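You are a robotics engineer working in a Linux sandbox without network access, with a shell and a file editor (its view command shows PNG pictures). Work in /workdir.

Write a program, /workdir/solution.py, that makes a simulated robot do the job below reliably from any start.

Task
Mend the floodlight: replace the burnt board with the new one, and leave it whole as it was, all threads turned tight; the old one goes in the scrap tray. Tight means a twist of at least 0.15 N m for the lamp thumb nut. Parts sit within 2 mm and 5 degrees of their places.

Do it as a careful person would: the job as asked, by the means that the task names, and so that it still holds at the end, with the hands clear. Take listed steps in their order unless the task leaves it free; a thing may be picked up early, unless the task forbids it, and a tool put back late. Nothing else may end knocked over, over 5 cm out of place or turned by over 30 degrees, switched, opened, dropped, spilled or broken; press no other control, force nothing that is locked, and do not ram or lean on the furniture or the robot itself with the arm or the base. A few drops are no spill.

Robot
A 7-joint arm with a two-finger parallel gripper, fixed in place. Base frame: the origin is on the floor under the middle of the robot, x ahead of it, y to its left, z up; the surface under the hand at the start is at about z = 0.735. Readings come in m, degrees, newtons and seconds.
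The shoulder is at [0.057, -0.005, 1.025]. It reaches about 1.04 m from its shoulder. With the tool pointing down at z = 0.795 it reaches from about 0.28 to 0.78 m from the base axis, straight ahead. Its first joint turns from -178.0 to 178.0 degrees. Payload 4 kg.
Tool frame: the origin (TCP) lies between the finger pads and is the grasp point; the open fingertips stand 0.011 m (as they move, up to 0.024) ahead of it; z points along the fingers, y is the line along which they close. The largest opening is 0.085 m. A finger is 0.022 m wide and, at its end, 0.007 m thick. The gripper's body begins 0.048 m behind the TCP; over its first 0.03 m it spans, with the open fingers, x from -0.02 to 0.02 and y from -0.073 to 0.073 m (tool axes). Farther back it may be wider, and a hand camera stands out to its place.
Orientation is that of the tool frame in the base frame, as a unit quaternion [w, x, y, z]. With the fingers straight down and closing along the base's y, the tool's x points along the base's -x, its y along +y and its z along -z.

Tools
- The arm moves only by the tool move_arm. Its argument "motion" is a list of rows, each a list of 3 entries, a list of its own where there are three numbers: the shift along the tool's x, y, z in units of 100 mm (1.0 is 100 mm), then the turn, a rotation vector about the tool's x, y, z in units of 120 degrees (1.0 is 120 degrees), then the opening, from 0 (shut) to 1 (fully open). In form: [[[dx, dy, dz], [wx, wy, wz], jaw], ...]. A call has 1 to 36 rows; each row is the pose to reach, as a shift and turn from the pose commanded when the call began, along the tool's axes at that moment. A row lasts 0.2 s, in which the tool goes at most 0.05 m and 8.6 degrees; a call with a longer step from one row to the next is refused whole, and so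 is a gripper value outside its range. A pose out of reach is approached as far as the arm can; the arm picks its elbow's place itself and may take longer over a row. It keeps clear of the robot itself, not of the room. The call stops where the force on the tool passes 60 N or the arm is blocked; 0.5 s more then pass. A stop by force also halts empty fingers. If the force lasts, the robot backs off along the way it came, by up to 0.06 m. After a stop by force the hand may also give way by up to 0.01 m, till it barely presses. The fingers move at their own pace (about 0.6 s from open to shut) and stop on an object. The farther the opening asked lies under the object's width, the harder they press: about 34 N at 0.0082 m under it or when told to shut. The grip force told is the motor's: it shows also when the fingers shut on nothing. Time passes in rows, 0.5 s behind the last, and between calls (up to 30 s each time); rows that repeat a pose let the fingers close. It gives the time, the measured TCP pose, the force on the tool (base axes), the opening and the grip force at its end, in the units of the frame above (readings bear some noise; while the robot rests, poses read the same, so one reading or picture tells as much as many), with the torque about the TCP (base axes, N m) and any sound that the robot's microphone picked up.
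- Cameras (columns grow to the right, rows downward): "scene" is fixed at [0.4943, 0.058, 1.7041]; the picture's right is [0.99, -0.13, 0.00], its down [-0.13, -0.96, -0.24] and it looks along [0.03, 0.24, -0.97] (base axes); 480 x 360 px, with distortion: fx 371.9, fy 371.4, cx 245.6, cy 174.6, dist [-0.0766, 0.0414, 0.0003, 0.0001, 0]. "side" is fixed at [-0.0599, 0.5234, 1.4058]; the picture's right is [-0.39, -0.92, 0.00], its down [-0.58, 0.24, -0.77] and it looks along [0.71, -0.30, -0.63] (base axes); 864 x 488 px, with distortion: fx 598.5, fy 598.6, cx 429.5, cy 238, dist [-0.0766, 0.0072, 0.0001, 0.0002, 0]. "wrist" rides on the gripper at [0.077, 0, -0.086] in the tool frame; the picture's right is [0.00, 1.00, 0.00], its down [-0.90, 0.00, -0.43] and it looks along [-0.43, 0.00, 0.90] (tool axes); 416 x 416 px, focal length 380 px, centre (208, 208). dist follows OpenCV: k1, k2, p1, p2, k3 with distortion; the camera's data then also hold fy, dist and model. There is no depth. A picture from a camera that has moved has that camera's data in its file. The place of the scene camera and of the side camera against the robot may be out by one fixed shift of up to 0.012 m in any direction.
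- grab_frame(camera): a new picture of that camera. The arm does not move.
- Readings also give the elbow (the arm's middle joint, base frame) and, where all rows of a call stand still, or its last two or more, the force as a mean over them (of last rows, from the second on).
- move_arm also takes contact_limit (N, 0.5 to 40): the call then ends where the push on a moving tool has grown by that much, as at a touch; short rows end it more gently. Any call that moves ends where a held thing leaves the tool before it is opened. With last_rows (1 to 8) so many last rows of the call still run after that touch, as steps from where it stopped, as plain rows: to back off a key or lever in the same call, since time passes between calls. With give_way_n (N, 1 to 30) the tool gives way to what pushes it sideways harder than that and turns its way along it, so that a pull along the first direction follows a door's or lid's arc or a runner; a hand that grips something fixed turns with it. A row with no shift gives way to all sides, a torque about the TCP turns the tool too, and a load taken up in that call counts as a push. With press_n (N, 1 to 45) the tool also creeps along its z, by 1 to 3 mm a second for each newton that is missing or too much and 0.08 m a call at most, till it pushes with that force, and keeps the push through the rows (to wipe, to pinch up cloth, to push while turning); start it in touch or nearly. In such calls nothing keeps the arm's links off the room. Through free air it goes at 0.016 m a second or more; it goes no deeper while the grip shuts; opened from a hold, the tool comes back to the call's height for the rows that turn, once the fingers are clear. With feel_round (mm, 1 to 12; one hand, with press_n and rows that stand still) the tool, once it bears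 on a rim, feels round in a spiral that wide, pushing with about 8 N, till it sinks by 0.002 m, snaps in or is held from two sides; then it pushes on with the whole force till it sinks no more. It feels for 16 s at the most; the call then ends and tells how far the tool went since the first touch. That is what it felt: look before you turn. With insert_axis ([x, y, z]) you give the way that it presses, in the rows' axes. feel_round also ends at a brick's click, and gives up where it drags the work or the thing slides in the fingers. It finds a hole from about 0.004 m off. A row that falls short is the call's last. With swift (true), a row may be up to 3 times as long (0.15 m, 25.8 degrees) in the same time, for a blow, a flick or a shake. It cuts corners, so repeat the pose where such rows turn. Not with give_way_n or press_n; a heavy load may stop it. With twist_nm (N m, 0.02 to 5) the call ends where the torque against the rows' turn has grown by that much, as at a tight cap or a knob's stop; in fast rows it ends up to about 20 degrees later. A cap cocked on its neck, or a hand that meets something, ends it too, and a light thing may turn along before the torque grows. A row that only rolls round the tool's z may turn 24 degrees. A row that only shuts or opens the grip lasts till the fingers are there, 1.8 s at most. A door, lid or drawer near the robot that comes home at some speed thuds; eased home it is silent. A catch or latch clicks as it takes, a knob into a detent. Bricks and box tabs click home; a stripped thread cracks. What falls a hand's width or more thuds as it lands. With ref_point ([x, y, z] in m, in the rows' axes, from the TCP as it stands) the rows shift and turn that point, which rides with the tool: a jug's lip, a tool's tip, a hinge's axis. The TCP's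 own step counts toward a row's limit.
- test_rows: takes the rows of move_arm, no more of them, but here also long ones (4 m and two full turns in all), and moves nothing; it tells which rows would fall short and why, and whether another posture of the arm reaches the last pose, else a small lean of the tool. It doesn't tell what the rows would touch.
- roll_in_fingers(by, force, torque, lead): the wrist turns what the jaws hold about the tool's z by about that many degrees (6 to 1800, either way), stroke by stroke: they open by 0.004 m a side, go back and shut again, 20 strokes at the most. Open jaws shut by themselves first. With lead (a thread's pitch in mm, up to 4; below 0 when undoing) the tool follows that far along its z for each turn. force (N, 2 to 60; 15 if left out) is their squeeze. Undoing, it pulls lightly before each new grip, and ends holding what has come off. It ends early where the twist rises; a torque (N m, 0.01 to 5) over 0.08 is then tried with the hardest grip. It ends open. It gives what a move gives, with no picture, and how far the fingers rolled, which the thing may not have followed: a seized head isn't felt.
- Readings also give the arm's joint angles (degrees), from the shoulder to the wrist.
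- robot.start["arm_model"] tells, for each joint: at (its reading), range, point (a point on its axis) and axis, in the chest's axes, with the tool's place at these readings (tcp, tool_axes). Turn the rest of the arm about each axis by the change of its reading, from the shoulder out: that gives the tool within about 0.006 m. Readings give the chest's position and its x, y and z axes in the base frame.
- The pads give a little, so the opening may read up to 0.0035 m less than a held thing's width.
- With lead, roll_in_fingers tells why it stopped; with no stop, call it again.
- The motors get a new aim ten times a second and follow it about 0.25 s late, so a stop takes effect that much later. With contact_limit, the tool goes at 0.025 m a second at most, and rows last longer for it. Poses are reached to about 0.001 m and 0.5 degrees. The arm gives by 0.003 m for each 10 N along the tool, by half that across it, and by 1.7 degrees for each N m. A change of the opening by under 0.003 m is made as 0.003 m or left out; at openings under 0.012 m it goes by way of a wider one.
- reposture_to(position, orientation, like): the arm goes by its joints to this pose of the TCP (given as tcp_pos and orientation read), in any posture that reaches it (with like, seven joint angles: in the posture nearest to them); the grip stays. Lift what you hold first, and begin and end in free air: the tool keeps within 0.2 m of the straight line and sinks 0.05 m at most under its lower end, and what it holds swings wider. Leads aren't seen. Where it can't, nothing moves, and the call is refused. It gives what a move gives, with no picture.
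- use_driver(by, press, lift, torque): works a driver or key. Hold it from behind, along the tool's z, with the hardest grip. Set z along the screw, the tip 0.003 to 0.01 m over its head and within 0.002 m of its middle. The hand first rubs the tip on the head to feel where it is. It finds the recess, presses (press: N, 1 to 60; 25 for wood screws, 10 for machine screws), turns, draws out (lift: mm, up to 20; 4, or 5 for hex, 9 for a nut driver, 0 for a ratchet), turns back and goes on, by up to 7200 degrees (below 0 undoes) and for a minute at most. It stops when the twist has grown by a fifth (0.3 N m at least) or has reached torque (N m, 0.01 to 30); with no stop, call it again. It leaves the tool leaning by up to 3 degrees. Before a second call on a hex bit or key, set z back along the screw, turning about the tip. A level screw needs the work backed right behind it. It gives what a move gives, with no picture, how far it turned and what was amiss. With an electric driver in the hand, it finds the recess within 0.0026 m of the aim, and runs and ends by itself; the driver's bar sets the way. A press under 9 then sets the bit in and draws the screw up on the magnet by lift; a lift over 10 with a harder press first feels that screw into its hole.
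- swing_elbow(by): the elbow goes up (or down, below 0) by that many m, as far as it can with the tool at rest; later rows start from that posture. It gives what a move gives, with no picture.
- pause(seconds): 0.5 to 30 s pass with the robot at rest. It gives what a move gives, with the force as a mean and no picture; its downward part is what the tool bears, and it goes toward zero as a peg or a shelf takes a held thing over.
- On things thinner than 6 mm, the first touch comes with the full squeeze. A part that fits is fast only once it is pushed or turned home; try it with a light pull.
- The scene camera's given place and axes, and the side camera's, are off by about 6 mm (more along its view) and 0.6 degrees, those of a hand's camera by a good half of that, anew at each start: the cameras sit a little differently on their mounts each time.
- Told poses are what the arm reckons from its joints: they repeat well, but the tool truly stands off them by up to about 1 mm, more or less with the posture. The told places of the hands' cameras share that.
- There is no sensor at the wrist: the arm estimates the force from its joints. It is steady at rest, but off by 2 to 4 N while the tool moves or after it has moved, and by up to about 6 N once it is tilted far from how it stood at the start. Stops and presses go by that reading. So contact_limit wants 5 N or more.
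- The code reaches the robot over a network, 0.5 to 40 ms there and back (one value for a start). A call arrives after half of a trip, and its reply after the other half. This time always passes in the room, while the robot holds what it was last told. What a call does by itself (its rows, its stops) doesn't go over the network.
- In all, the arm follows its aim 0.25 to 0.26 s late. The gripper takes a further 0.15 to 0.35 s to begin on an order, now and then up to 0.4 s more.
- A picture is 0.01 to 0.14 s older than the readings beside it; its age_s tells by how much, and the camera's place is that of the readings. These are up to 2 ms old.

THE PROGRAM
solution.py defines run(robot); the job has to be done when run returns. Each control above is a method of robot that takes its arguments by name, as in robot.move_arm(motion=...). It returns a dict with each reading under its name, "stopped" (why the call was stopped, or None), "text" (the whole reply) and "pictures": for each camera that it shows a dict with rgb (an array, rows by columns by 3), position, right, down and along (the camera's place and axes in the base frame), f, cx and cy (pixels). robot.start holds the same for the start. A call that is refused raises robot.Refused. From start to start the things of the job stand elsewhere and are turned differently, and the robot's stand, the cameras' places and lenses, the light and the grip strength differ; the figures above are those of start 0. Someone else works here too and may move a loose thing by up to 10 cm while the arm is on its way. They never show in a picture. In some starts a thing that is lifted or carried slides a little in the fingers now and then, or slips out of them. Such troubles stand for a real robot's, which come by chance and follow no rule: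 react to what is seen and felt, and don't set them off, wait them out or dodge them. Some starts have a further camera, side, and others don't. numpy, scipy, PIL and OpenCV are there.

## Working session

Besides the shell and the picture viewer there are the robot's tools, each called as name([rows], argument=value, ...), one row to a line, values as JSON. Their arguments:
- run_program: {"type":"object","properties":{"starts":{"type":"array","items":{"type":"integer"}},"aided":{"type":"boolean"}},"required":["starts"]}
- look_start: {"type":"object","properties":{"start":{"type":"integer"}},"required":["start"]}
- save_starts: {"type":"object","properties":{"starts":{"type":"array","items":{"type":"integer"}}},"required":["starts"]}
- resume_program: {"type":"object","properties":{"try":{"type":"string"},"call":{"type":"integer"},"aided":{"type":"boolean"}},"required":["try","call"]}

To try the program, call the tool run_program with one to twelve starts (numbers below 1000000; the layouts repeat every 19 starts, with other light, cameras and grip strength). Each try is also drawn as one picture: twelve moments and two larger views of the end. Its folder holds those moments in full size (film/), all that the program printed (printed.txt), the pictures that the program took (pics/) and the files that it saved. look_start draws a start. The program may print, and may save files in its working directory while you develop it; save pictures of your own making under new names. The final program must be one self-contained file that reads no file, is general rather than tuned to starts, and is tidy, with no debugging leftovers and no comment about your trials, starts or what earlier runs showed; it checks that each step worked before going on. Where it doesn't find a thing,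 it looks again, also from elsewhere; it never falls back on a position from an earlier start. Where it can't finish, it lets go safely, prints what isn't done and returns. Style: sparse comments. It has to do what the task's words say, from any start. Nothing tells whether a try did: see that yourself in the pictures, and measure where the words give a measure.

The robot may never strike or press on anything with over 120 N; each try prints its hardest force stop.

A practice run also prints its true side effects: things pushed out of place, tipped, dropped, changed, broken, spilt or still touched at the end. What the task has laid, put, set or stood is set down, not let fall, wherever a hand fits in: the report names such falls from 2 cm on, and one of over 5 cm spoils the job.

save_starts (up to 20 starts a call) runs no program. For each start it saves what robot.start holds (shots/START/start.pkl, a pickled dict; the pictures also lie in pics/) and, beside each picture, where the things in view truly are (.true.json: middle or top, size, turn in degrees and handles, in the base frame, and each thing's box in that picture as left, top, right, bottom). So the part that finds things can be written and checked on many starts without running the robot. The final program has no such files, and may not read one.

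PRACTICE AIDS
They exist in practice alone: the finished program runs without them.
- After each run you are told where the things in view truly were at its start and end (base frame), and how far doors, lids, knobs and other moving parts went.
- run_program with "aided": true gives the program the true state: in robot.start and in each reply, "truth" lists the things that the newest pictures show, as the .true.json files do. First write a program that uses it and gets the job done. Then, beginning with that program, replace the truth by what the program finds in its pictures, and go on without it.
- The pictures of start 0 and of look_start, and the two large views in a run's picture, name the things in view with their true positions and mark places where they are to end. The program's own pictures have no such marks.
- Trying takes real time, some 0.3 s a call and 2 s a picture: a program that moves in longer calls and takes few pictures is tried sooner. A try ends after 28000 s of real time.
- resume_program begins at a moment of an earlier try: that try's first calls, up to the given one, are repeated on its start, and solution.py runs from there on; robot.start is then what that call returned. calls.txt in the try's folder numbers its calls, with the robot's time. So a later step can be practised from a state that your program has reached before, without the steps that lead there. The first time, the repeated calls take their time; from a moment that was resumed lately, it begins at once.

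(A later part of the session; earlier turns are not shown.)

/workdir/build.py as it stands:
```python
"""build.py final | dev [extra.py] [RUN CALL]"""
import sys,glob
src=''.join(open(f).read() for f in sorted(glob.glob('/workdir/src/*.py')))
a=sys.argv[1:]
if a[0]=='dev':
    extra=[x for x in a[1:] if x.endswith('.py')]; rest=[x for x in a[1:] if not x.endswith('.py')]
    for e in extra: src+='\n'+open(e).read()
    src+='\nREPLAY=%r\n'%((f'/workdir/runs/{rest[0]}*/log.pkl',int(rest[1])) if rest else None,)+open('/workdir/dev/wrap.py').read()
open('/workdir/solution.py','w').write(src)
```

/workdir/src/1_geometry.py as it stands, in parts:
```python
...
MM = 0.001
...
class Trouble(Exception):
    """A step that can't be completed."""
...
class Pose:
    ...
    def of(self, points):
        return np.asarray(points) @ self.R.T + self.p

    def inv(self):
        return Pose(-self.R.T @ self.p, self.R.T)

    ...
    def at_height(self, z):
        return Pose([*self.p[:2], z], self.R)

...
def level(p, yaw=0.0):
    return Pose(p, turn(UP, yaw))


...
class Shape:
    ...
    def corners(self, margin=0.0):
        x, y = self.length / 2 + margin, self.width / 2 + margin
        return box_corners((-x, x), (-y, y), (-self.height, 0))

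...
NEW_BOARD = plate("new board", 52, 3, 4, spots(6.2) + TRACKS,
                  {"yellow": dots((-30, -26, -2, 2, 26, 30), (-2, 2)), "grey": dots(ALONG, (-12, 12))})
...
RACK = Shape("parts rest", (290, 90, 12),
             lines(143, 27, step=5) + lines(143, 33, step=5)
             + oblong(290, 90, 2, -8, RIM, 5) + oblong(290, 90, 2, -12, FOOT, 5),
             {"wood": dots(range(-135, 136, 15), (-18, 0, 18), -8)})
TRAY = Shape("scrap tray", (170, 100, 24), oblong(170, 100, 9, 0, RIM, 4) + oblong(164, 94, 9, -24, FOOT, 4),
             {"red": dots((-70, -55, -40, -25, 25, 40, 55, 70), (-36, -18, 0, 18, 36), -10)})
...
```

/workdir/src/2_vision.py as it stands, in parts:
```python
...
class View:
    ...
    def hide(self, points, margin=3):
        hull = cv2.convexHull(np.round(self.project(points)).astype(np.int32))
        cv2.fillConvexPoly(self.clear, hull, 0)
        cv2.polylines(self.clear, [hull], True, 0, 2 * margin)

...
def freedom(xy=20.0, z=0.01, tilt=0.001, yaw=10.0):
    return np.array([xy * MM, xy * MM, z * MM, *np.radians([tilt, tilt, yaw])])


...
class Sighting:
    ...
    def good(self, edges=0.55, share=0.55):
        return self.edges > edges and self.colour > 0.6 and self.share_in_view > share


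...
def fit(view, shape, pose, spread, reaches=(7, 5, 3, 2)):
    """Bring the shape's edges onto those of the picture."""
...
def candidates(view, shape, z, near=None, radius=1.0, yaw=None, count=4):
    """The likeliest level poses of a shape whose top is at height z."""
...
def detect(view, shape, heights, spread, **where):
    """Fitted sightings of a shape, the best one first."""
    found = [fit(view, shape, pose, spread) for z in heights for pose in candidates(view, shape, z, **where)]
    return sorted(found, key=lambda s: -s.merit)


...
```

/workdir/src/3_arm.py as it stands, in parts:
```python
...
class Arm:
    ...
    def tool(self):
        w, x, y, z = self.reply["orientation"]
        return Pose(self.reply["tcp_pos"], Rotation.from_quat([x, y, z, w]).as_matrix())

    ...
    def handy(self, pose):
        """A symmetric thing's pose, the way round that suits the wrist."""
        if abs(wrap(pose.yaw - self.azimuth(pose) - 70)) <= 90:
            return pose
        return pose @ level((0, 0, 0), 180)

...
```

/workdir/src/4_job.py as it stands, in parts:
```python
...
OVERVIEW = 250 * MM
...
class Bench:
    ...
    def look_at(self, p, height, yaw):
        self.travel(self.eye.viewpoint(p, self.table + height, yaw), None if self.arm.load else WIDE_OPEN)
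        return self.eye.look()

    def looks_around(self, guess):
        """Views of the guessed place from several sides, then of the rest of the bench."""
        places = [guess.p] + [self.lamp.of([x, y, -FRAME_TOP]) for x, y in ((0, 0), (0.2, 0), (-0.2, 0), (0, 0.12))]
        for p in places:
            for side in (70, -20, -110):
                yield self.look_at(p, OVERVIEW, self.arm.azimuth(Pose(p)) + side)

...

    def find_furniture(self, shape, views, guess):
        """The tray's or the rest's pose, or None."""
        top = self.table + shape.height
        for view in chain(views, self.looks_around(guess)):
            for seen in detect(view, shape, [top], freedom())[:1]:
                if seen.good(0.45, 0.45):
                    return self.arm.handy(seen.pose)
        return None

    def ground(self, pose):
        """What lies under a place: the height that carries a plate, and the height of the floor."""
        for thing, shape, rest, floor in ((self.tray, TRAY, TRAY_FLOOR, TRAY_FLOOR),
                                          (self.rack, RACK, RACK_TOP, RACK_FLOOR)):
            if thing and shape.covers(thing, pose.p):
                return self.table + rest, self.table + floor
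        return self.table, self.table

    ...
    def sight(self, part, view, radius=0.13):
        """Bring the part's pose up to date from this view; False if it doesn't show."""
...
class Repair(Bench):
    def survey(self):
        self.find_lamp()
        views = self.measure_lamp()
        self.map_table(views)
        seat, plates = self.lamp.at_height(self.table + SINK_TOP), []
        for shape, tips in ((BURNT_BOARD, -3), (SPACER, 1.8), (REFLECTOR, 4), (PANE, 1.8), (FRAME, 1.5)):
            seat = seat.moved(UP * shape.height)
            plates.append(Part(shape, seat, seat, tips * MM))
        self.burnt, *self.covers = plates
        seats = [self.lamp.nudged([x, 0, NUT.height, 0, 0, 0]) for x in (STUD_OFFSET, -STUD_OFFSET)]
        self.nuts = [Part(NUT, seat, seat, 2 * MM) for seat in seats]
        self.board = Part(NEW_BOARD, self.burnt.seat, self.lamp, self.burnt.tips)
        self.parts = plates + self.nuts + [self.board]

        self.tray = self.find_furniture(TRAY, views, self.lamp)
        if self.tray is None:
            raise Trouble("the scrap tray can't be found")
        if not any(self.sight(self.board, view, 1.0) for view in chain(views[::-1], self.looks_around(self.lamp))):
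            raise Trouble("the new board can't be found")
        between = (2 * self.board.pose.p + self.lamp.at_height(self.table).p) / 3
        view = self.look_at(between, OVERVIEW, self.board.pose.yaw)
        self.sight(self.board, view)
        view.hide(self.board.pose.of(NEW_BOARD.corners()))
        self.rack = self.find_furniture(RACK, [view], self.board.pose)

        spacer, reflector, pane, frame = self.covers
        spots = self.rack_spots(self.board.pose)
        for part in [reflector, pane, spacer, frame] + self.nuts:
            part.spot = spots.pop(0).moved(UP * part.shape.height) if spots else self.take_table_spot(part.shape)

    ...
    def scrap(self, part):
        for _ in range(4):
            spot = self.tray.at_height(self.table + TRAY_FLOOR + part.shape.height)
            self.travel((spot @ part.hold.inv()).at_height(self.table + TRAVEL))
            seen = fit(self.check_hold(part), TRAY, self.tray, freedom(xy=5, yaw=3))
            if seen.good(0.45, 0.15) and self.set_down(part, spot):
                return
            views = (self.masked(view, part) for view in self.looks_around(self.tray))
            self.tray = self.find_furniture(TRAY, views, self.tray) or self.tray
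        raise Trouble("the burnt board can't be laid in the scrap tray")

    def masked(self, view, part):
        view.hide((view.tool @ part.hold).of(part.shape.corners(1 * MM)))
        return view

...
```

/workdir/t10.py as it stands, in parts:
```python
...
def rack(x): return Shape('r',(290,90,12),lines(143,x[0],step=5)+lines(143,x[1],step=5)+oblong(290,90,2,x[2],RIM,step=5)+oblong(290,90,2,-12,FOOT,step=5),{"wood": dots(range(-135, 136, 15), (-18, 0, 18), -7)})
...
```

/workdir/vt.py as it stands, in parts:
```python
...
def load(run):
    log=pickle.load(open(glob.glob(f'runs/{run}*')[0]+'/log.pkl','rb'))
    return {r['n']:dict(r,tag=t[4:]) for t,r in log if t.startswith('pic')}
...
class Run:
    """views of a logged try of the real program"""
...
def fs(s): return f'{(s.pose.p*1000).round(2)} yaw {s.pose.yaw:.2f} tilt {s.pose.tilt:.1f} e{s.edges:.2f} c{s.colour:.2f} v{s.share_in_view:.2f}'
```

View /workdir/v/m.png

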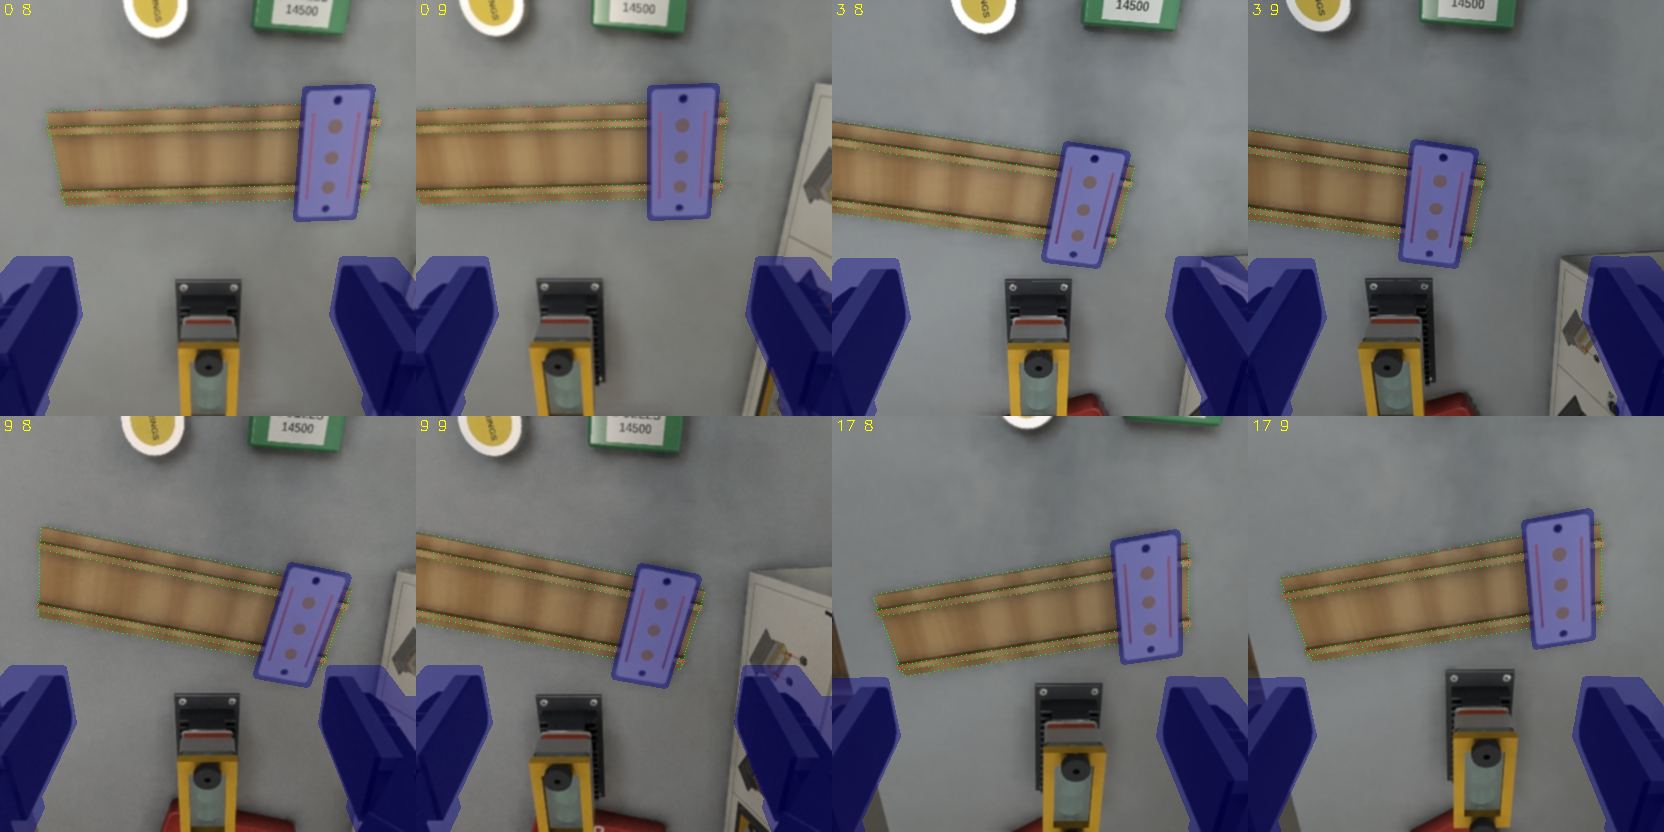

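```bash
cd /workdir && python3 - <<'E'
s=open('src/4_job.py').read()
old=s[s.index('    def find_furniture('):s.index('    def ground(')]
new='''    def find_tray(self, views):
        for view in views:
            for seen in detect(view, TRAY, [self.table + TRAY.height], freedom())[:1]:
                if seen.good(0.72):
                    self.tray = self.arm.handy(seen.pose)
                    return
        raise Trouble("the scrap tray can't be found")

    def find_rack(self, view, board):
        """The parts rest that the new board lies across; its long edges leave it free to slide in a fit."""
        top = self.table + RACK.height
        view.hide(board.of(NEW_BOARD.corners(1 * MM)))
        axes = [board.at_height(top) @ level((0, 0, 0), 90)] + candidates(view, RACK, top, count=1)
        seen = max((fit(view, RACK, axis @ level((x * MM, 0, 0)), freedom(), (9, 7, 5, 3, 2))
                    for axis in axes for x in range(-120, 121, 15)), key=lambda s: s.edges * s.colour ** 2)
        if seen.good(0.75, 0.4):
            self.rack = seen.pose

'''
s=s.replace(old,new)
old=s[s.index('        self.tray = self.find_furniture(TRAY, views, self.lamp)'):s.index('        spacer, reflector, pane, frame = self.covers')]
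new='''        self.find_tray(chain(views[::-1], self.looks_around(self.lamp)))
        if not any(self.sight(self.board, view, 1.0) for view in chain(views, self.looks_around(self.lamp))):
            raise Trouble("the new board can't be found")
        between = (2 * self.board.pose.p + self.lamp.at_height(self.table).p) / 3
        view = self.look_at(between, OVERVIEW, self.board.pose.yaw)
        self.sight(self.board, view)
        self.find_rack(view, self.board.pose)

'''
s=s.replace(old,new)
s=s.replace('''            views = (self.masked(view, part) for view in self.looks_around(self.tray))
            self.tray = self.find_furniture(TRAY, views, self.tray) or self.tray
''','''            self.find_tray(self.masked(view, part) for view in self.looks_around(self.tray))
''')
s=s.replace("chain(views[::-1], self.looks_around(self.lamp)))\n        if not any","chain(views[::-1], self.looks_around(self.lamp)))\n        if not any")
open('src/4_job.py','w').write(s)
E
cat > t13.py <<'E'
from vt import *
C=pickle.load(open('cal007.pkl','rb')); ims=[]
class Fake: pass
for s in C:
    R=Run(f'007_start{s}'); R.err=C[s][0]; R.lamp=level(C[s][1],C[s][2])
    rb=Fake(); rb.start=R.log[0][2]; J=Repair(rb); J.lamp=R.lamp
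    for n in (2,3,4):
        v=R.view(n)
        print(s,n,R.log[R.pics[0]][3],round(v.tool.yaw),[fs(x) for x in detect(v,TRAY,[.759],freedom())[:1]],[fs(x) for x in detect(v,NEW_BOARD,[.75],freedom())[:1]])
    for n in (8,9):
        v=R.view(n)
        b=detect(v,NEW_BOARD,[.75],freedom())[0].pose
        t=time.time(); J.find_rack(v,b); print(s,n,time.time()-t,(J.rack.inv()@b).p*1000)
print(R.pics)
E
python3 t13.py
```

```text
0 2 x 135 ['[724.03 152.09 759.  ] yaw 43.00 tilt 0.0 e0.90 c1.00 v0.88'] ['[571.77 231.8  750.  ] yaw 143.66 tilt 0.0 e0.25 c0.08 v1.00']
0 3 x 46 ['[705.8  151.13 759.  ] yaw 42.93 tilt 0.0 e0.59 c0.90 v0.45'] ['[526.57 255.87 750.  ] yaw 133.98 tilt 0.0 e0.31 c0.00 v1.00']
0 4 x -45 ['[379.14 410.8  759.  ] yaw 47.00 tilt 0.0 e0.56 c0.00 v1.00'] ['[461.16 490.51 750.  ] yaw 137.07 tilt 0.0 e0.97 c1.00 v0.93']
0 8 1.298288345336914 [-105.13142439    0.49892451    3.00011329]
0 9 1.2818174362182617 [-119.99976077    0.43203552    3.00010081]
3 2 x 135 ['[667.44 217.66 759.  ] yaw 66.34 tilt 0.0 e0.99 c1.00 v1.00'] ['[563.15 348.99 750.  ] yaw 134.44 tilt 0.0 e0.24 c0.91 v1.00']
3 3 x 45 ['[661.84 218.2  759.  ] yaw 61.59 tilt 0.0 e0.55 c1.00 v0.62'] ['[451.18 477.71 750.  ] yaw 126.33 tilt 0.0 e0.99 c1.00 v0.49']
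3 4 x -45 ['[377.34 394.56 759.  ] yaw 36.31 tilt 0.0 e0.47 c0.00 v0.82'] ['[451.37 477.96 750.  ] yaw 126.32 tilt 0.0 e0.99 c1.00 v1.00']
3 8 1.8742783069610596 [-119.99992769    0.57566641    2.99997825]
3 9 1.7805109024047852 [-105.06777574    0.62126764    2.99997801]
9 2 x 135 ['[662.59 166.76 759.  ] yaw 27.68 tilt 0.0 e0.82 c1.00 v0.99'] ['[575.97 229.6  750.  ] yaw 135.46 tilt 0.0 e0.33 c0.08 v1.00']
9 3 x 45 ['[663.19 166.82 759.  ] yaw 27.96 tilt 0.0 e0.90 c1.00 v0.60'] ['[560.87 254.33 750.  ] yaw 135.35 tilt 0.0 e0.40 c0.45 v1.00']
9 4 x -45 [] ['[489.15 436.87 750.  ] yaw 122.91 tilt 0.0 e0.98 c1.00 v1.00']
9 8 1.0892443656921387 [-105.15288013    0.63616212    3.00007391]
9 9 1.2362611293792725 [-120.0000102     0.7154065     3.00002188]
17 2 x 135 ['[688.4  319.83 759.  ] yaw 171.48 tilt 0.0 e0.99 c1.00 v1.00'] ['[563.49 488.77 750.  ] yaw 134.51 tilt 0.0 e0.25 c0.91 v1.00']
17 3 x 45 ['[648.7 300.9 759. ] yaw 81.61 tilt 0.0 e0.63 c0.88 v0.51'] ['[525.56 464.9  750.  ] yaw 134.61 tilt 0.0 e0.34 c0.00 v1.00']
17 4 x -45 ['[513.96 477.44 759.  ] yaw 134.93 tilt 0.0 e0.53 c0.00 v1.00'] ['[465.5  643.57 750.  ] yaw 144.50 tilt 0.0 e0.98 c1.00 v1.00']
17 8 1.0731806755065918 [105.31613972  -0.5585092    3.00007882]
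17 9 1.145981788635254 [-105.19905168    0.57486416    3.00000072]
[1, 2, 3, 4, 5, 6, 7, 8, 9, 10]
```

```bash
cd /workdir && python3 - <<'E'
s=open('src/4_job.py').read()
s=s.replace("key=lambda s: s.edges * s.colour ** 2)","key=lambda s: s.edges * s.share_in_view * s.colour)")
s=s.replace("self.find_tray(chain(views[::-1],","self.find_tray(chain(views,")
s=s.replace("for view in chain(views, self.looks_around(self.lamp))):\n            raise Trouble(\"the new board","for view in chain(views[::-1], self.looks_around(self.lamp))):\n            raise Trouble(\"the new board")
open('src/4_job.py','w').write(s)
E
python3 t13.py | grep -v "\['" ; python3 build.py dev; grep -n "views\[::-1\]" solution.py
```

```text
0 8 1.0443851947784424 [-105.13142439    0.49892451    3.00011329]
0 9 1.0375361442565918 [-105.09831002    0.43649642    3.0001114 ]
3 8 1.15826416015625 [-98.96088621   0.56215828   2.99997947]
3 9 1.1558873653411865 [-105.06777574    0.62126764    2.99997801]
9 8 1.577927827835083 [-105.15288013    0.63616212    3.00007391]
9 9 1.5294053554534912 [-105.32726966    0.70450419    3.00002253]
17 8 1.1406102180480957 [105.31613972  -0.5585092    3.00007882]
17 9 1.1709389686584473 [-105.19905168    0.57486416    3.00000072]
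[1, 2, 3, 4, 5, 6, 7, 8, 9, 10]
890:        if not any(self.sight(self.board, view, 1.0) for view in chain(views[::-1], self.looks_around(self.lamp))):
```

run_program(starts=[1,3,17])

```text
start 1: the program ran to its end; ended at 826 s after 343 calls; force stops 0; side effects: none; picture: runs/008_start1/film.png
truly, at the start (base frame, m): new board middle [0.524, 0.519, 0.749], turned -33.0 degrees; spacer plate middle [0.576, 0.293, 0.78], turned -45.0 degrees; reflector block middle [0.576, 0.293, 0.792], turned -45.0 degrees; cover pane middle [0.576, 0.293, 0.804], turned -45.0 degrees; front frame middle [0.576, 0.293, 0.811], turned -45.0 degrees; lamp thumb nut middle [0.541, 0.329, 0.822], turned -45.0 degrees; lamp thumb nut middle [0.612, 0.258, 0.822], turned -45.0 degrees; burnt board middle [0.576, 0.293, 0.775], turned -45.0 degrees; scrap tray top [0.643, 0.116, 0.739], turned -62.0 degrees; o-ring tin middle [0.308, 0.506, 0.744], turned -37.0 degrees; ribbed parts rest middle [0.467, 0.431, 0.741], turned -33.0 degrees; blue shipping box right front ear middle [0.194, 0.519, 0.736], turned to -0.0 degrees (shut 90.0, open 0.0); blue shipping box right side middle [0.256, 0.58, 0.736], turned to 0.0 degrees (shut 90.0, open 0.0); spare cell case middle [0.385, 0.583, 0.744], turned -49.0 degrees; blue shipping box right back ear middle [0.316, 0.641, 0.736], turned to 0.0 degrees (shut 90.0, open 0.0)
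truly, at the end (base frame, m): new board middle [0.576, 0.293, 0.775], turned -45.0 degrees; spacer plate middle [0.577, 0.293, 0.78], turned -45.0 degrees; reflector block middle [0.576, 0.293, 0.792], turned -45.0 degrees; cover pane middle [0.576, 0.293, 0.804], turned -45.0 degrees; front frame middle [0.576, 0.293, 0.811], turned -45.0 degrees; lamp thumb nut middle [0.541, 0.329, 0.822], turned 60.0 degrees; lamp thumb nut middle [0.612, 0.258, 0.822], turned 45.0 degrees; burnt board middle [0.641, 0.115, 0.741], turned -152.0 degrees; scrap tray top [0.643, 0.116, 0.739], turned -62.0 degrees; scrap tray middle [0.643, 0.116, 0.747], turned -62.0 degrees; ribbed parts rest middle [0.467, 0.431, 0.741], turned -33.0 degrees; leaflet middle [0.837, 0.48, 0.868], turned -53.0 degrees
truly, parts that move: blue shipping box right front ear turns from 90 (shut) to 0 (open) degrees: -0 at the start, -0 to -0 on the way, -0 at the end; blue shipping box right side turns from 90 (shut) to 0 (open) degrees: 0 at the start, 0 to 0 on the way, 0 at the end; blue shipping box right back ear turns from 90 (shut) to 0 (open) degrees: 0 at the start, 0 to 0 on the way, 0 at the end; blue shipping box right lid wing turns from 90 (shut) to 0 (open) degrees: 0 at the start, 0 to 0 on the way, 0 at the end
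 [-0.9, 2.5, 0.8] w24.5/9 j 51 63 66 66 -56 80 -111  
327 screw_on>swing_back t775.0 [611.9 257.4 842.1] F [-0.3, 1.4, 0.3] w33.5/0 j 1 64 -61 64 54 78 114  
328 PIC screw_on>nut_rise
      fit thumb nut [610.9 258.4 830.6] y132.5 t0.0 e0.91 c1.00 v1.00
      fit thumb nut [610.9 258.4 830.6] y136.9 t0.0 e0.90 c1.00 v1.00
      fit thumb nut [610.9 258.4 830.7] y137.4 t0.0 e0.91 c1.00 v1.00
329 screw_on>stroke t781.1 [611.7 258.4 841.1] F [0.7, 0.1, 1.3] w23.8/7 j 49 60 57 66 -48 76 -115  
330 screw_on>swing_back t787.6 [612.1 258.2 842.1] F [0.9, 0.8, 1.3] w34.6/0 j 0 67 -66 63 58 81 112  
331 PIC screw_on>nut_rise
      fit thumb nut [610.9 258.4 829.6] y131.3 t0.0 e0.81 c1.00 v1.00
      fit thumb nut [611.  258.4 829.6] y132.4 t0.0 e0.86 c1.00 v1.00
      fit thumb nut [610.9 258.4 829.7] y131.7 t0.0 e0.86 c1.00 v1.00
332 screw_on>stroke t793.2 [611.2 258.  840.8] F [-1.8, 0.4, 1.2] w24.5/11 j 51 63 66 67 -56 80 -111  
333 screw_on>swing_back t798.9 [611.2 257.7 840.6] F [0.3, -0.1, 0.2] w33.8/0 j 1 64 -61 64 54 78 113  
334 PIC screw_on>nut_rise
      fit thumb nut [610.9 258.4 828.7] y134.9 t0.0 e0.92 c1.00 v1.00
      fit thumb nut [610.9 258.4 828.7] y134.9 t0.0 e0.92 c1.00 v1.00
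      fit thumb nut [610.9 258.4 828.7] y134.9 t0.0 e0.92 c1.00 v1.00
335 screw_on>stroke t804.6 [611.5 258.5 840.6] F [1.7, 1.5, 3.1] w24.5/11 j 49 60 57 66 -49 76 -114  
336 screw_on>swing_back t807.9 [612.  258.8 840.7] F [0.3, 1.7, 0.7] w33.5/0 j 3 61 -53 63 47 74 -26  
337 screw_on>tighten t820.8 [612.3 258.2 840.1] F [0.0, 1.1, 2.4] w36.7/0 j 5 59 -47 63 41 72 -49 | the twist at the wrist rose to the torque asked for {'fingers rolled': 18.0, 'strokes': 2}
338 PIC screw_on>nut_rise
      fit thumb nut [610.9 258.3 829. ] y134.9 t0.0 e0.81 c1.00 v1.00
      fit thumb nut [610.9 258.3 828.9] y134.9 t0.0 e0.81 c1.00 v1.00
      fit thumb nut [610.9 258.3 829. ] y134.9 t0.0 e0.81 c1.00 v1.00
339 screw_on>go t822.4 [611.1 258.4 870. ] F [0.3, 0.7, -0.2] w33.5/0 j 4 59 -53 62 44 77 -25  
340 PIC 
      fit thumb nut [611.6 258.5 830. ] y134.9 t1.7 e0.96 c1.00 v1.00
      fit thumb nut [611.1 258.3 828.9] y134.9 t0.0 e0.96 c1.00 v1.00
done: screw a thumb nut tight
The floodlight is mended.
341 withdraw>grip t823.5 [611.2 258.4 870. ] F [0.4, 0.7, -0.1] w43.6/0 j 4 59 -53 62 44 77 -25  
342 withdraw>go t824.4 [611.2 258.4 870. ] F [0.4, 0.7, -0.2] w43.6/0 j 4 59 -53 62 44 77 -25  
343 withdraw>go t825.9 [610.9 258.4 985.5] F [0.3, -0.4, 1.1] w43.6/0 j 6 53 -55 49 41 92 -20

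start 3: the program ran to its end; ended at 435 s after 182 calls; force stops 0; side effects: fd burnt is still touched; picture: runs/008_start3/film.png
truly, at the start (base frame, m): new board middle [0.453, 0.476, 0.749], turned -54.0 degrees; spacer plate middle [0.541, 0.329, 0.78], turned -45.0 degrees; reflector block middle [0.541, 0.329, 0.792], turned -45.0 degrees; cover pane middle [0.541, 0.329, 0.804], turned -45.0 degrees; front frame middle [0.541, 0.329, 0.811], turned -45.0 degrees; lamp thumb nut middle [0.506, 0.364, 0.822], turned -45.0 degrees; lamp thumb nut middle [0.576, 0.293, 0.822], turned -45.0 degrees; burnt board middle [0.541, 0.329, 0.775], turned -45.0 degrees; scrap tray top [0.668, 0.216, 0.739], turned -24.0 degrees; blue shipping box right front ear middle [0.159, 0.554, 0.736], turned to -0.0 degrees (shut 90.0, open 0.0); o-ring tin middle [0.272, 0.541, 0.744], turned -37.0 degrees; blue shipping box inner wall middle [0.04, 0.598, 0.736], turned to -0.0 degrees (shut 90.0, open 0.0); blue shipping box right side middle [0.221, 0.616, 0.736], turned to 0.0 degrees (shut 90.0, open 0.0); blue shipping box wall top middle [0.059, 0.617, 0.736], turned to -0.0 degrees (shut 90.0, open 0.0); blue shipping box front wall middle [0.078, 0.637, 0.736], turned to -0.0 degrees (shut 90.0, open 0.0); ribbed parts rest middle [0.368, 0.414, 0.741], turned -54.0 degrees
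truly, at the end (base frame, m): new board middle [0.453, 0.476, 0.749], turned -54.0 degrees; spacer plate middle [0.396, 0.433, 0.75], turned -54.0 degrees; reflector block middle [0.278, 0.349, 0.756], turned -54.0 degrees; cover pane middle [0.336, 0.392, 0.75], turned -54.0 degrees; front frame middle [0.449, 0.257, 0.739], turned -45.0 degrees; lamp thumb nut middle [0.533, 0.204, 0.742], turned 47.0 degrees; lamp thumb nut middle [0.341, 0.289, 0.742], turned 55.0 degrees; burnt board middle [0.465, 0.2, 0.969], turned 102.0 degrees; scrap tray top [0.668, 0.216, 0.739], turned -24.0 degrees; scrap tray middle [0.668, 0.216, 0.747], turned -24.0 degrees; ribbed parts rest middle [0.368, 0.414, 0.741], turned -54.0 degrees; leaflet middle [0.806, 0.454, 0.868], turned -42.0 degrees
truly, parts that move: blue shipping box right front ear turns from 90 (shut) to 0 (open) degrees: -0 at the start, -0 to -0 on the way, -0 at the end; blue shipping box inner wall turns from 90 (shut) to 0 (open) degrees: -0 at the start, -0 to -0 on the way, -0 at the end; blue shipping box right side turns from 90 (shut) to 0 (open) degrees: 0 at the start, 0 to 0 on the way, 0 at the end; blue shipping box wall top turns from 90 (shut) to 0 (open) degrees: -0 at the start, -0 to -0 on the way, -0 at the end; blue shipping box front wall turns from 90 (shut) to 0 (open) degrees: -0 at the start, -0 to -0 on the way, -0 at the end; blue shipping box right back ear turns from 90 (shut) to 0 (open) degrees: 0 at the start, 0 to 0 on the way, 0 at the end; blue shipping box right lid wing turns from 90 (shut) to 0 (open) degrees: 0 at the start, 0 to 0 on the way, 0 at the end
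around>look_at
      detect scrap tray 0.6s [668.2 216.5 758.5] y66.5 t0.0 e1.00 c1.00 v0.35 | [677.  236.6 758.5] y66.4 t0.0 e0.80 c0.95 v0.34
163 look_at>travel>go t395.0 [551.3 286.4 984.5] F [1.0, 0.4, -0.9] w52.1/28 j 16 41 -28 62 18 80 -117  
164 PIC find_tray>looks_around>look_at
      detect scrap tray 0.5s [665.7 217.9 758.5] y66.5 t0.0 e1.00 c1.00 v0.33 | [715.  232.3 758.5] y156.4 t0.0 e0.93 c1.00 v0.34
165 look_at>travel>go t401.2 [372.7 508.8 984.4] F [1.2, -0.9, -0.4] w52.1/28 j 36 55 -66 53 49 94 40  
166 PIC find_tray>looks_around>look_at
      detect scrap tray 0.5s 
167 look_at>travel>go t404.9 [435.9 497.2 983.9] F [-0.6, -0.3, -1.2] w52.1/27 j 37 54 -50 44 38 93 -35  
168 PIC find_tray>looks_around>look_at
      detect scrap tray 0.7s 
169 look_at>travel>go t408.7 [424.2 434.2 984.9] F [0.1, 1.1, -1.7] w52.1/28 j 33 42 -35 62 23 81 -120  
170 PIC find_tray>looks_around>look_at
      detect scrap tray 0.5s [374.2 402.  758.5] y30.9 t0.0 e0.40 c0.15 v0.62
171 look_at>travel>go t413.6 [683.9 233.7 984.4] F [-0.3, -0.2, -0.9] w52.1/28 j 11 63 -60 23 53 103 54  
172 PIC find_tray>looks_around>look_at
      detect scrap tray 0.6s [666.  218.4 758.5] y64.7 t0.0 e0.82 c1.00 v0.33 | [682.8 215.  758.5] y72.5 t0.0 e0.53 c1.00 v0.31
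173 look_at>travel>go t417.3 [709.7 181.6 983.7] F [0.4, 0.5, -1.3] w52.1/28 j 10 64 -49 16 44 104 -26  
174 PIC find_tray>looks_around>look_at
      detect scrap tray 0.6s [669.2 216.7 758.5] y66.3 t0.0 e1.00 c1.00 v0.25 | [695.2 220.3 758.5] y85.0 t0.0 e0.33 c0.90 v0.55
175 look_at>travel>go t421.1 [678.9 143.7 984.3] F [1.7, 1.4, -0.5] w52.1/28 j 0 55 -45 39 36 94 -120  
176 PIC find_tray>looks_around>look_at
      detect scrap tray 0.4s 
177 look_at>travel>go t427.2 [446.2 290.1 984.4] F [1.3, -0.1, -0.1] w52.1/28 j -1 55 -88 81 55 93 20  
178 PIC find_tray>looks_around>look_at
      detect scrap tray 0.5s [688.3 212.7 758.5] y156.4 t0.0 e0.61 c0.93 v0.40 | [683.3 201.3 758.5] y156.4 t0.0 e0.60 c1.00 v0.30
179 look_at>travel>go t430.9 [499.8 254.2 984.7] F [0.0, 0.7, -0.9] w52.1/28 j -3 47 -70 76 44 85 -51  
180 PIC find_tray>looks_around>look_at
      detect scrap tray 0.7s 
181 look_at>travel>go t434.7 [465.1 200.8 984.1] F [1.2, 1.7, -0.8] w52.1/27 j -6 31 -52 88 25 72 -127  
182 PIC find_tray>looks_around>look_at
      detect scrap tray 0.5s 
Not done, from this step on: lay the burnt board in the scrap tray (the scrap tray can't be found).
The hand may not be clear: there is no free place for the burnt board.

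start 17: the program ran to its end; ended at 464 s after 183 calls; force stops 0; side effects: fd burnt is still touched; picture: runs/008_start17/film.png
truly, at the start (base frame, m): new board middle [0.465, 0.643, 0.749], turned -35.0 degrees; spacer plate middle [0.541, 0.47, 0.78], turned -45.0 degrees; reflector block middle [0.541, 0.47, 0.792], turned -45.0 degrees; cover pane middle [0.541, 0.47, 0.804], turned -45.0 degrees; front frame middle [0.541, 0.47, 0.811], turned -45.0 degrees; lamp thumb nut middle [0.506, 0.506, 0.822], turned -45.0 degrees; lamp thumb nut middle [0.576, 0.435, 0.822], turned -45.0 degrees; burnt board middle [0.541, 0.47, 0.775], turned -45.0 degrees; scrap tray top [0.689, 0.32, 0.739], turned -98.0 degrees; scrap tray middle [0.689, 0.32, 0.747], turned -98.0 degrees
truly, at the end (base frame, m): new board middle [0.465, 0.643, 0.749], turned -35.0 degrees; spacer plate middle [0.421, 0.58, 0.75], turned -35.0 degrees; reflector block middle [0.337, 0.462, 0.756], turned -35.0 degrees; cover pane middle [0.379, 0.521, 0.75], turned -35.0 degrees; front frame middle [0.458, 0.39, 0.739], turned -45.0 degrees; lamp thumb nut middle [0.542, 0.337, 0.742], turned 34.0 degrees; lamp thumb nut middle [0.485, 0.279, 0.742], turned 48.0 degrees; burnt board middle [0.475, 0.343, 0.969], turned 114.0 degrees; scrap tray top [0.689, 0.32, 0.739], turned -98.0 degrees; scrap tray middle [0.689, 0.32, 0.747], turned -98.0 degrees; ribbed parts rest middle [0.405, 0.557, 0.741], turned -35.0 degrees
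truly, parts that move: blue shipping box right side turns from 90 (shut) to 0 (open) degrees: 0 at the start, 0 to 0 on the way, 0 at the end; blue shipping box right back ear turns from 90 (shut) to 0 (open) degrees: 0 at the start, 0 to 0 on the way, 0 at the end; blue shipping box right front ear turns from 90 (shut) to 0 (open) degrees: -0 at the start, -0 to -0 on the way, -0 at the end; blue shipping box right lid wing turns from 90 (shut) to 0 (open) degrees: 0 at the start, 0 to 0 on the way, 0 at the end
p tray 0.8s 
162 look_at>travel>go t419.9 [552.  458.9 985. ] F [1.1, -0.9, 0.3] w52.2/34 j 39 61 -20 18 18 101 -22  
163 PIC find_tray>looks_around>look_at
      detect scrap tray 0.5s [650.8 296.  758.7] y81.8 t0.0 e0.62 c1.00 v0.48 | [690.9 328.8 758.7] y171.7 t0.0 e0.75 c1.00 v0.37
164 look_at>travel>go t423.6 [560.6 427.7 984. ] F [1.4, 1.7, -0.3] w52.2/34 j 37 55 -12 29 10 95 -108  
165 PIC find_tray>looks_around>look_at
      detect scrap tray 0.5s 
166 look_at>travel>go t429.9 [351.2 606.3 984.2] F [1.5, -0.7, -0.3] w52.2/35 j 59 62 -36 19 32 101 60  
167 PIC find_tray>looks_around>look_at
      detect scrap tray 0.6s 
168 look_at>travel>go t433.7 [399.3 580.4 984.4] F [2.0, -0.4, -1.5] w52.2/35 j 55 61 -29 18 26 101 -23  
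169 PIC find_tray>looks_around>look_at
      detect scrap tray 0.6s [418.2 543.7 758.7] y54.5 t0.0 e0.58 c0.57 v0.54 | [432.2 576.8 758.7] y144.8 t0.0 e0.53 c0.30 v0.57
170 look_at>travel>go t437.6 [422.5 566.  984.2] F [1.6, 0.4, -0.1] w52.2/34 j 54 60 -18 20 16 100 -109  
171 PIC find_tray>looks_around>look_at
      detect scrap tray 0.6s 
172 look_at>travel>go t442.9 [636.3 347.8 984.5] F [1.2, 0.8, -0.3] w52.2/35 j 26 62 -37 18 33 102 60  
173 PIC find_tray>looks_around>look_at
      detect scrap tray 0.6s [689.7 321.7 758.7] y171.5 t0.0 e0.96 c1.00 v0.38 | [719.2 281.9 758.7] y81.7 t0.0 e0.97 c0.90 v0.29
174 look_at>travel>go t446.7 [664.2 302.6 984.8] F [0.4, -0.1, -1.3] w52.2/35 j 22 63 -31 15 28 103 -23  
175 PIC find_tray>looks_around>look_at
      detect scrap tray 0.6s [702.7 318.3 758.7] y171.7 t0.0 e0.97 c1.00 v0.23 | [748.9 311.5 758.7] y171.7 t0.0 e0.97 c0.85 v0.22
176 look_at>travel>go t450.5 [673.3 276.6 984.2] F [0.4, -0.1, 0.6] w52.2/35 j 20 61 -26 19 23 100 -110  
177 PIC find_tray>looks_around>look_at
      detect scrap tray 0.4s 
178 look_at>travel>go t456.7 [438.6 425.1 984. ] F [2.8, 0.0, -0.1] w52.2/35 j 23 51 -63 61 44 89 39  
179 PIC find_tray>looks_around>look_at
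      detect scrap tray 0.5s 
180 look_at>travel>go t460.4 [498.4 402.9 984.2] F [0.0, 1.0, -0.6] w52.2/34 j 25 48 -44 54 31 87 -35  
181 PIC find_tray>looks_around>look_at
      detect scrap tray 0.7s 
182 look_at>travel>go t464.2 [475.  343.2 984.8] F [1.3, -0.6, -0.4] w52.2/35 j 25 36 -26 70 16 76 -116  
183 PIC find_tray>looks_around>look_at
      detect scrap tray 0.5s 
Not done, from this step on: lay the burnt board in the scrap tray (the scrap tray can't be found).
The hand may not be clear: there is no free place for the burnt board.
```

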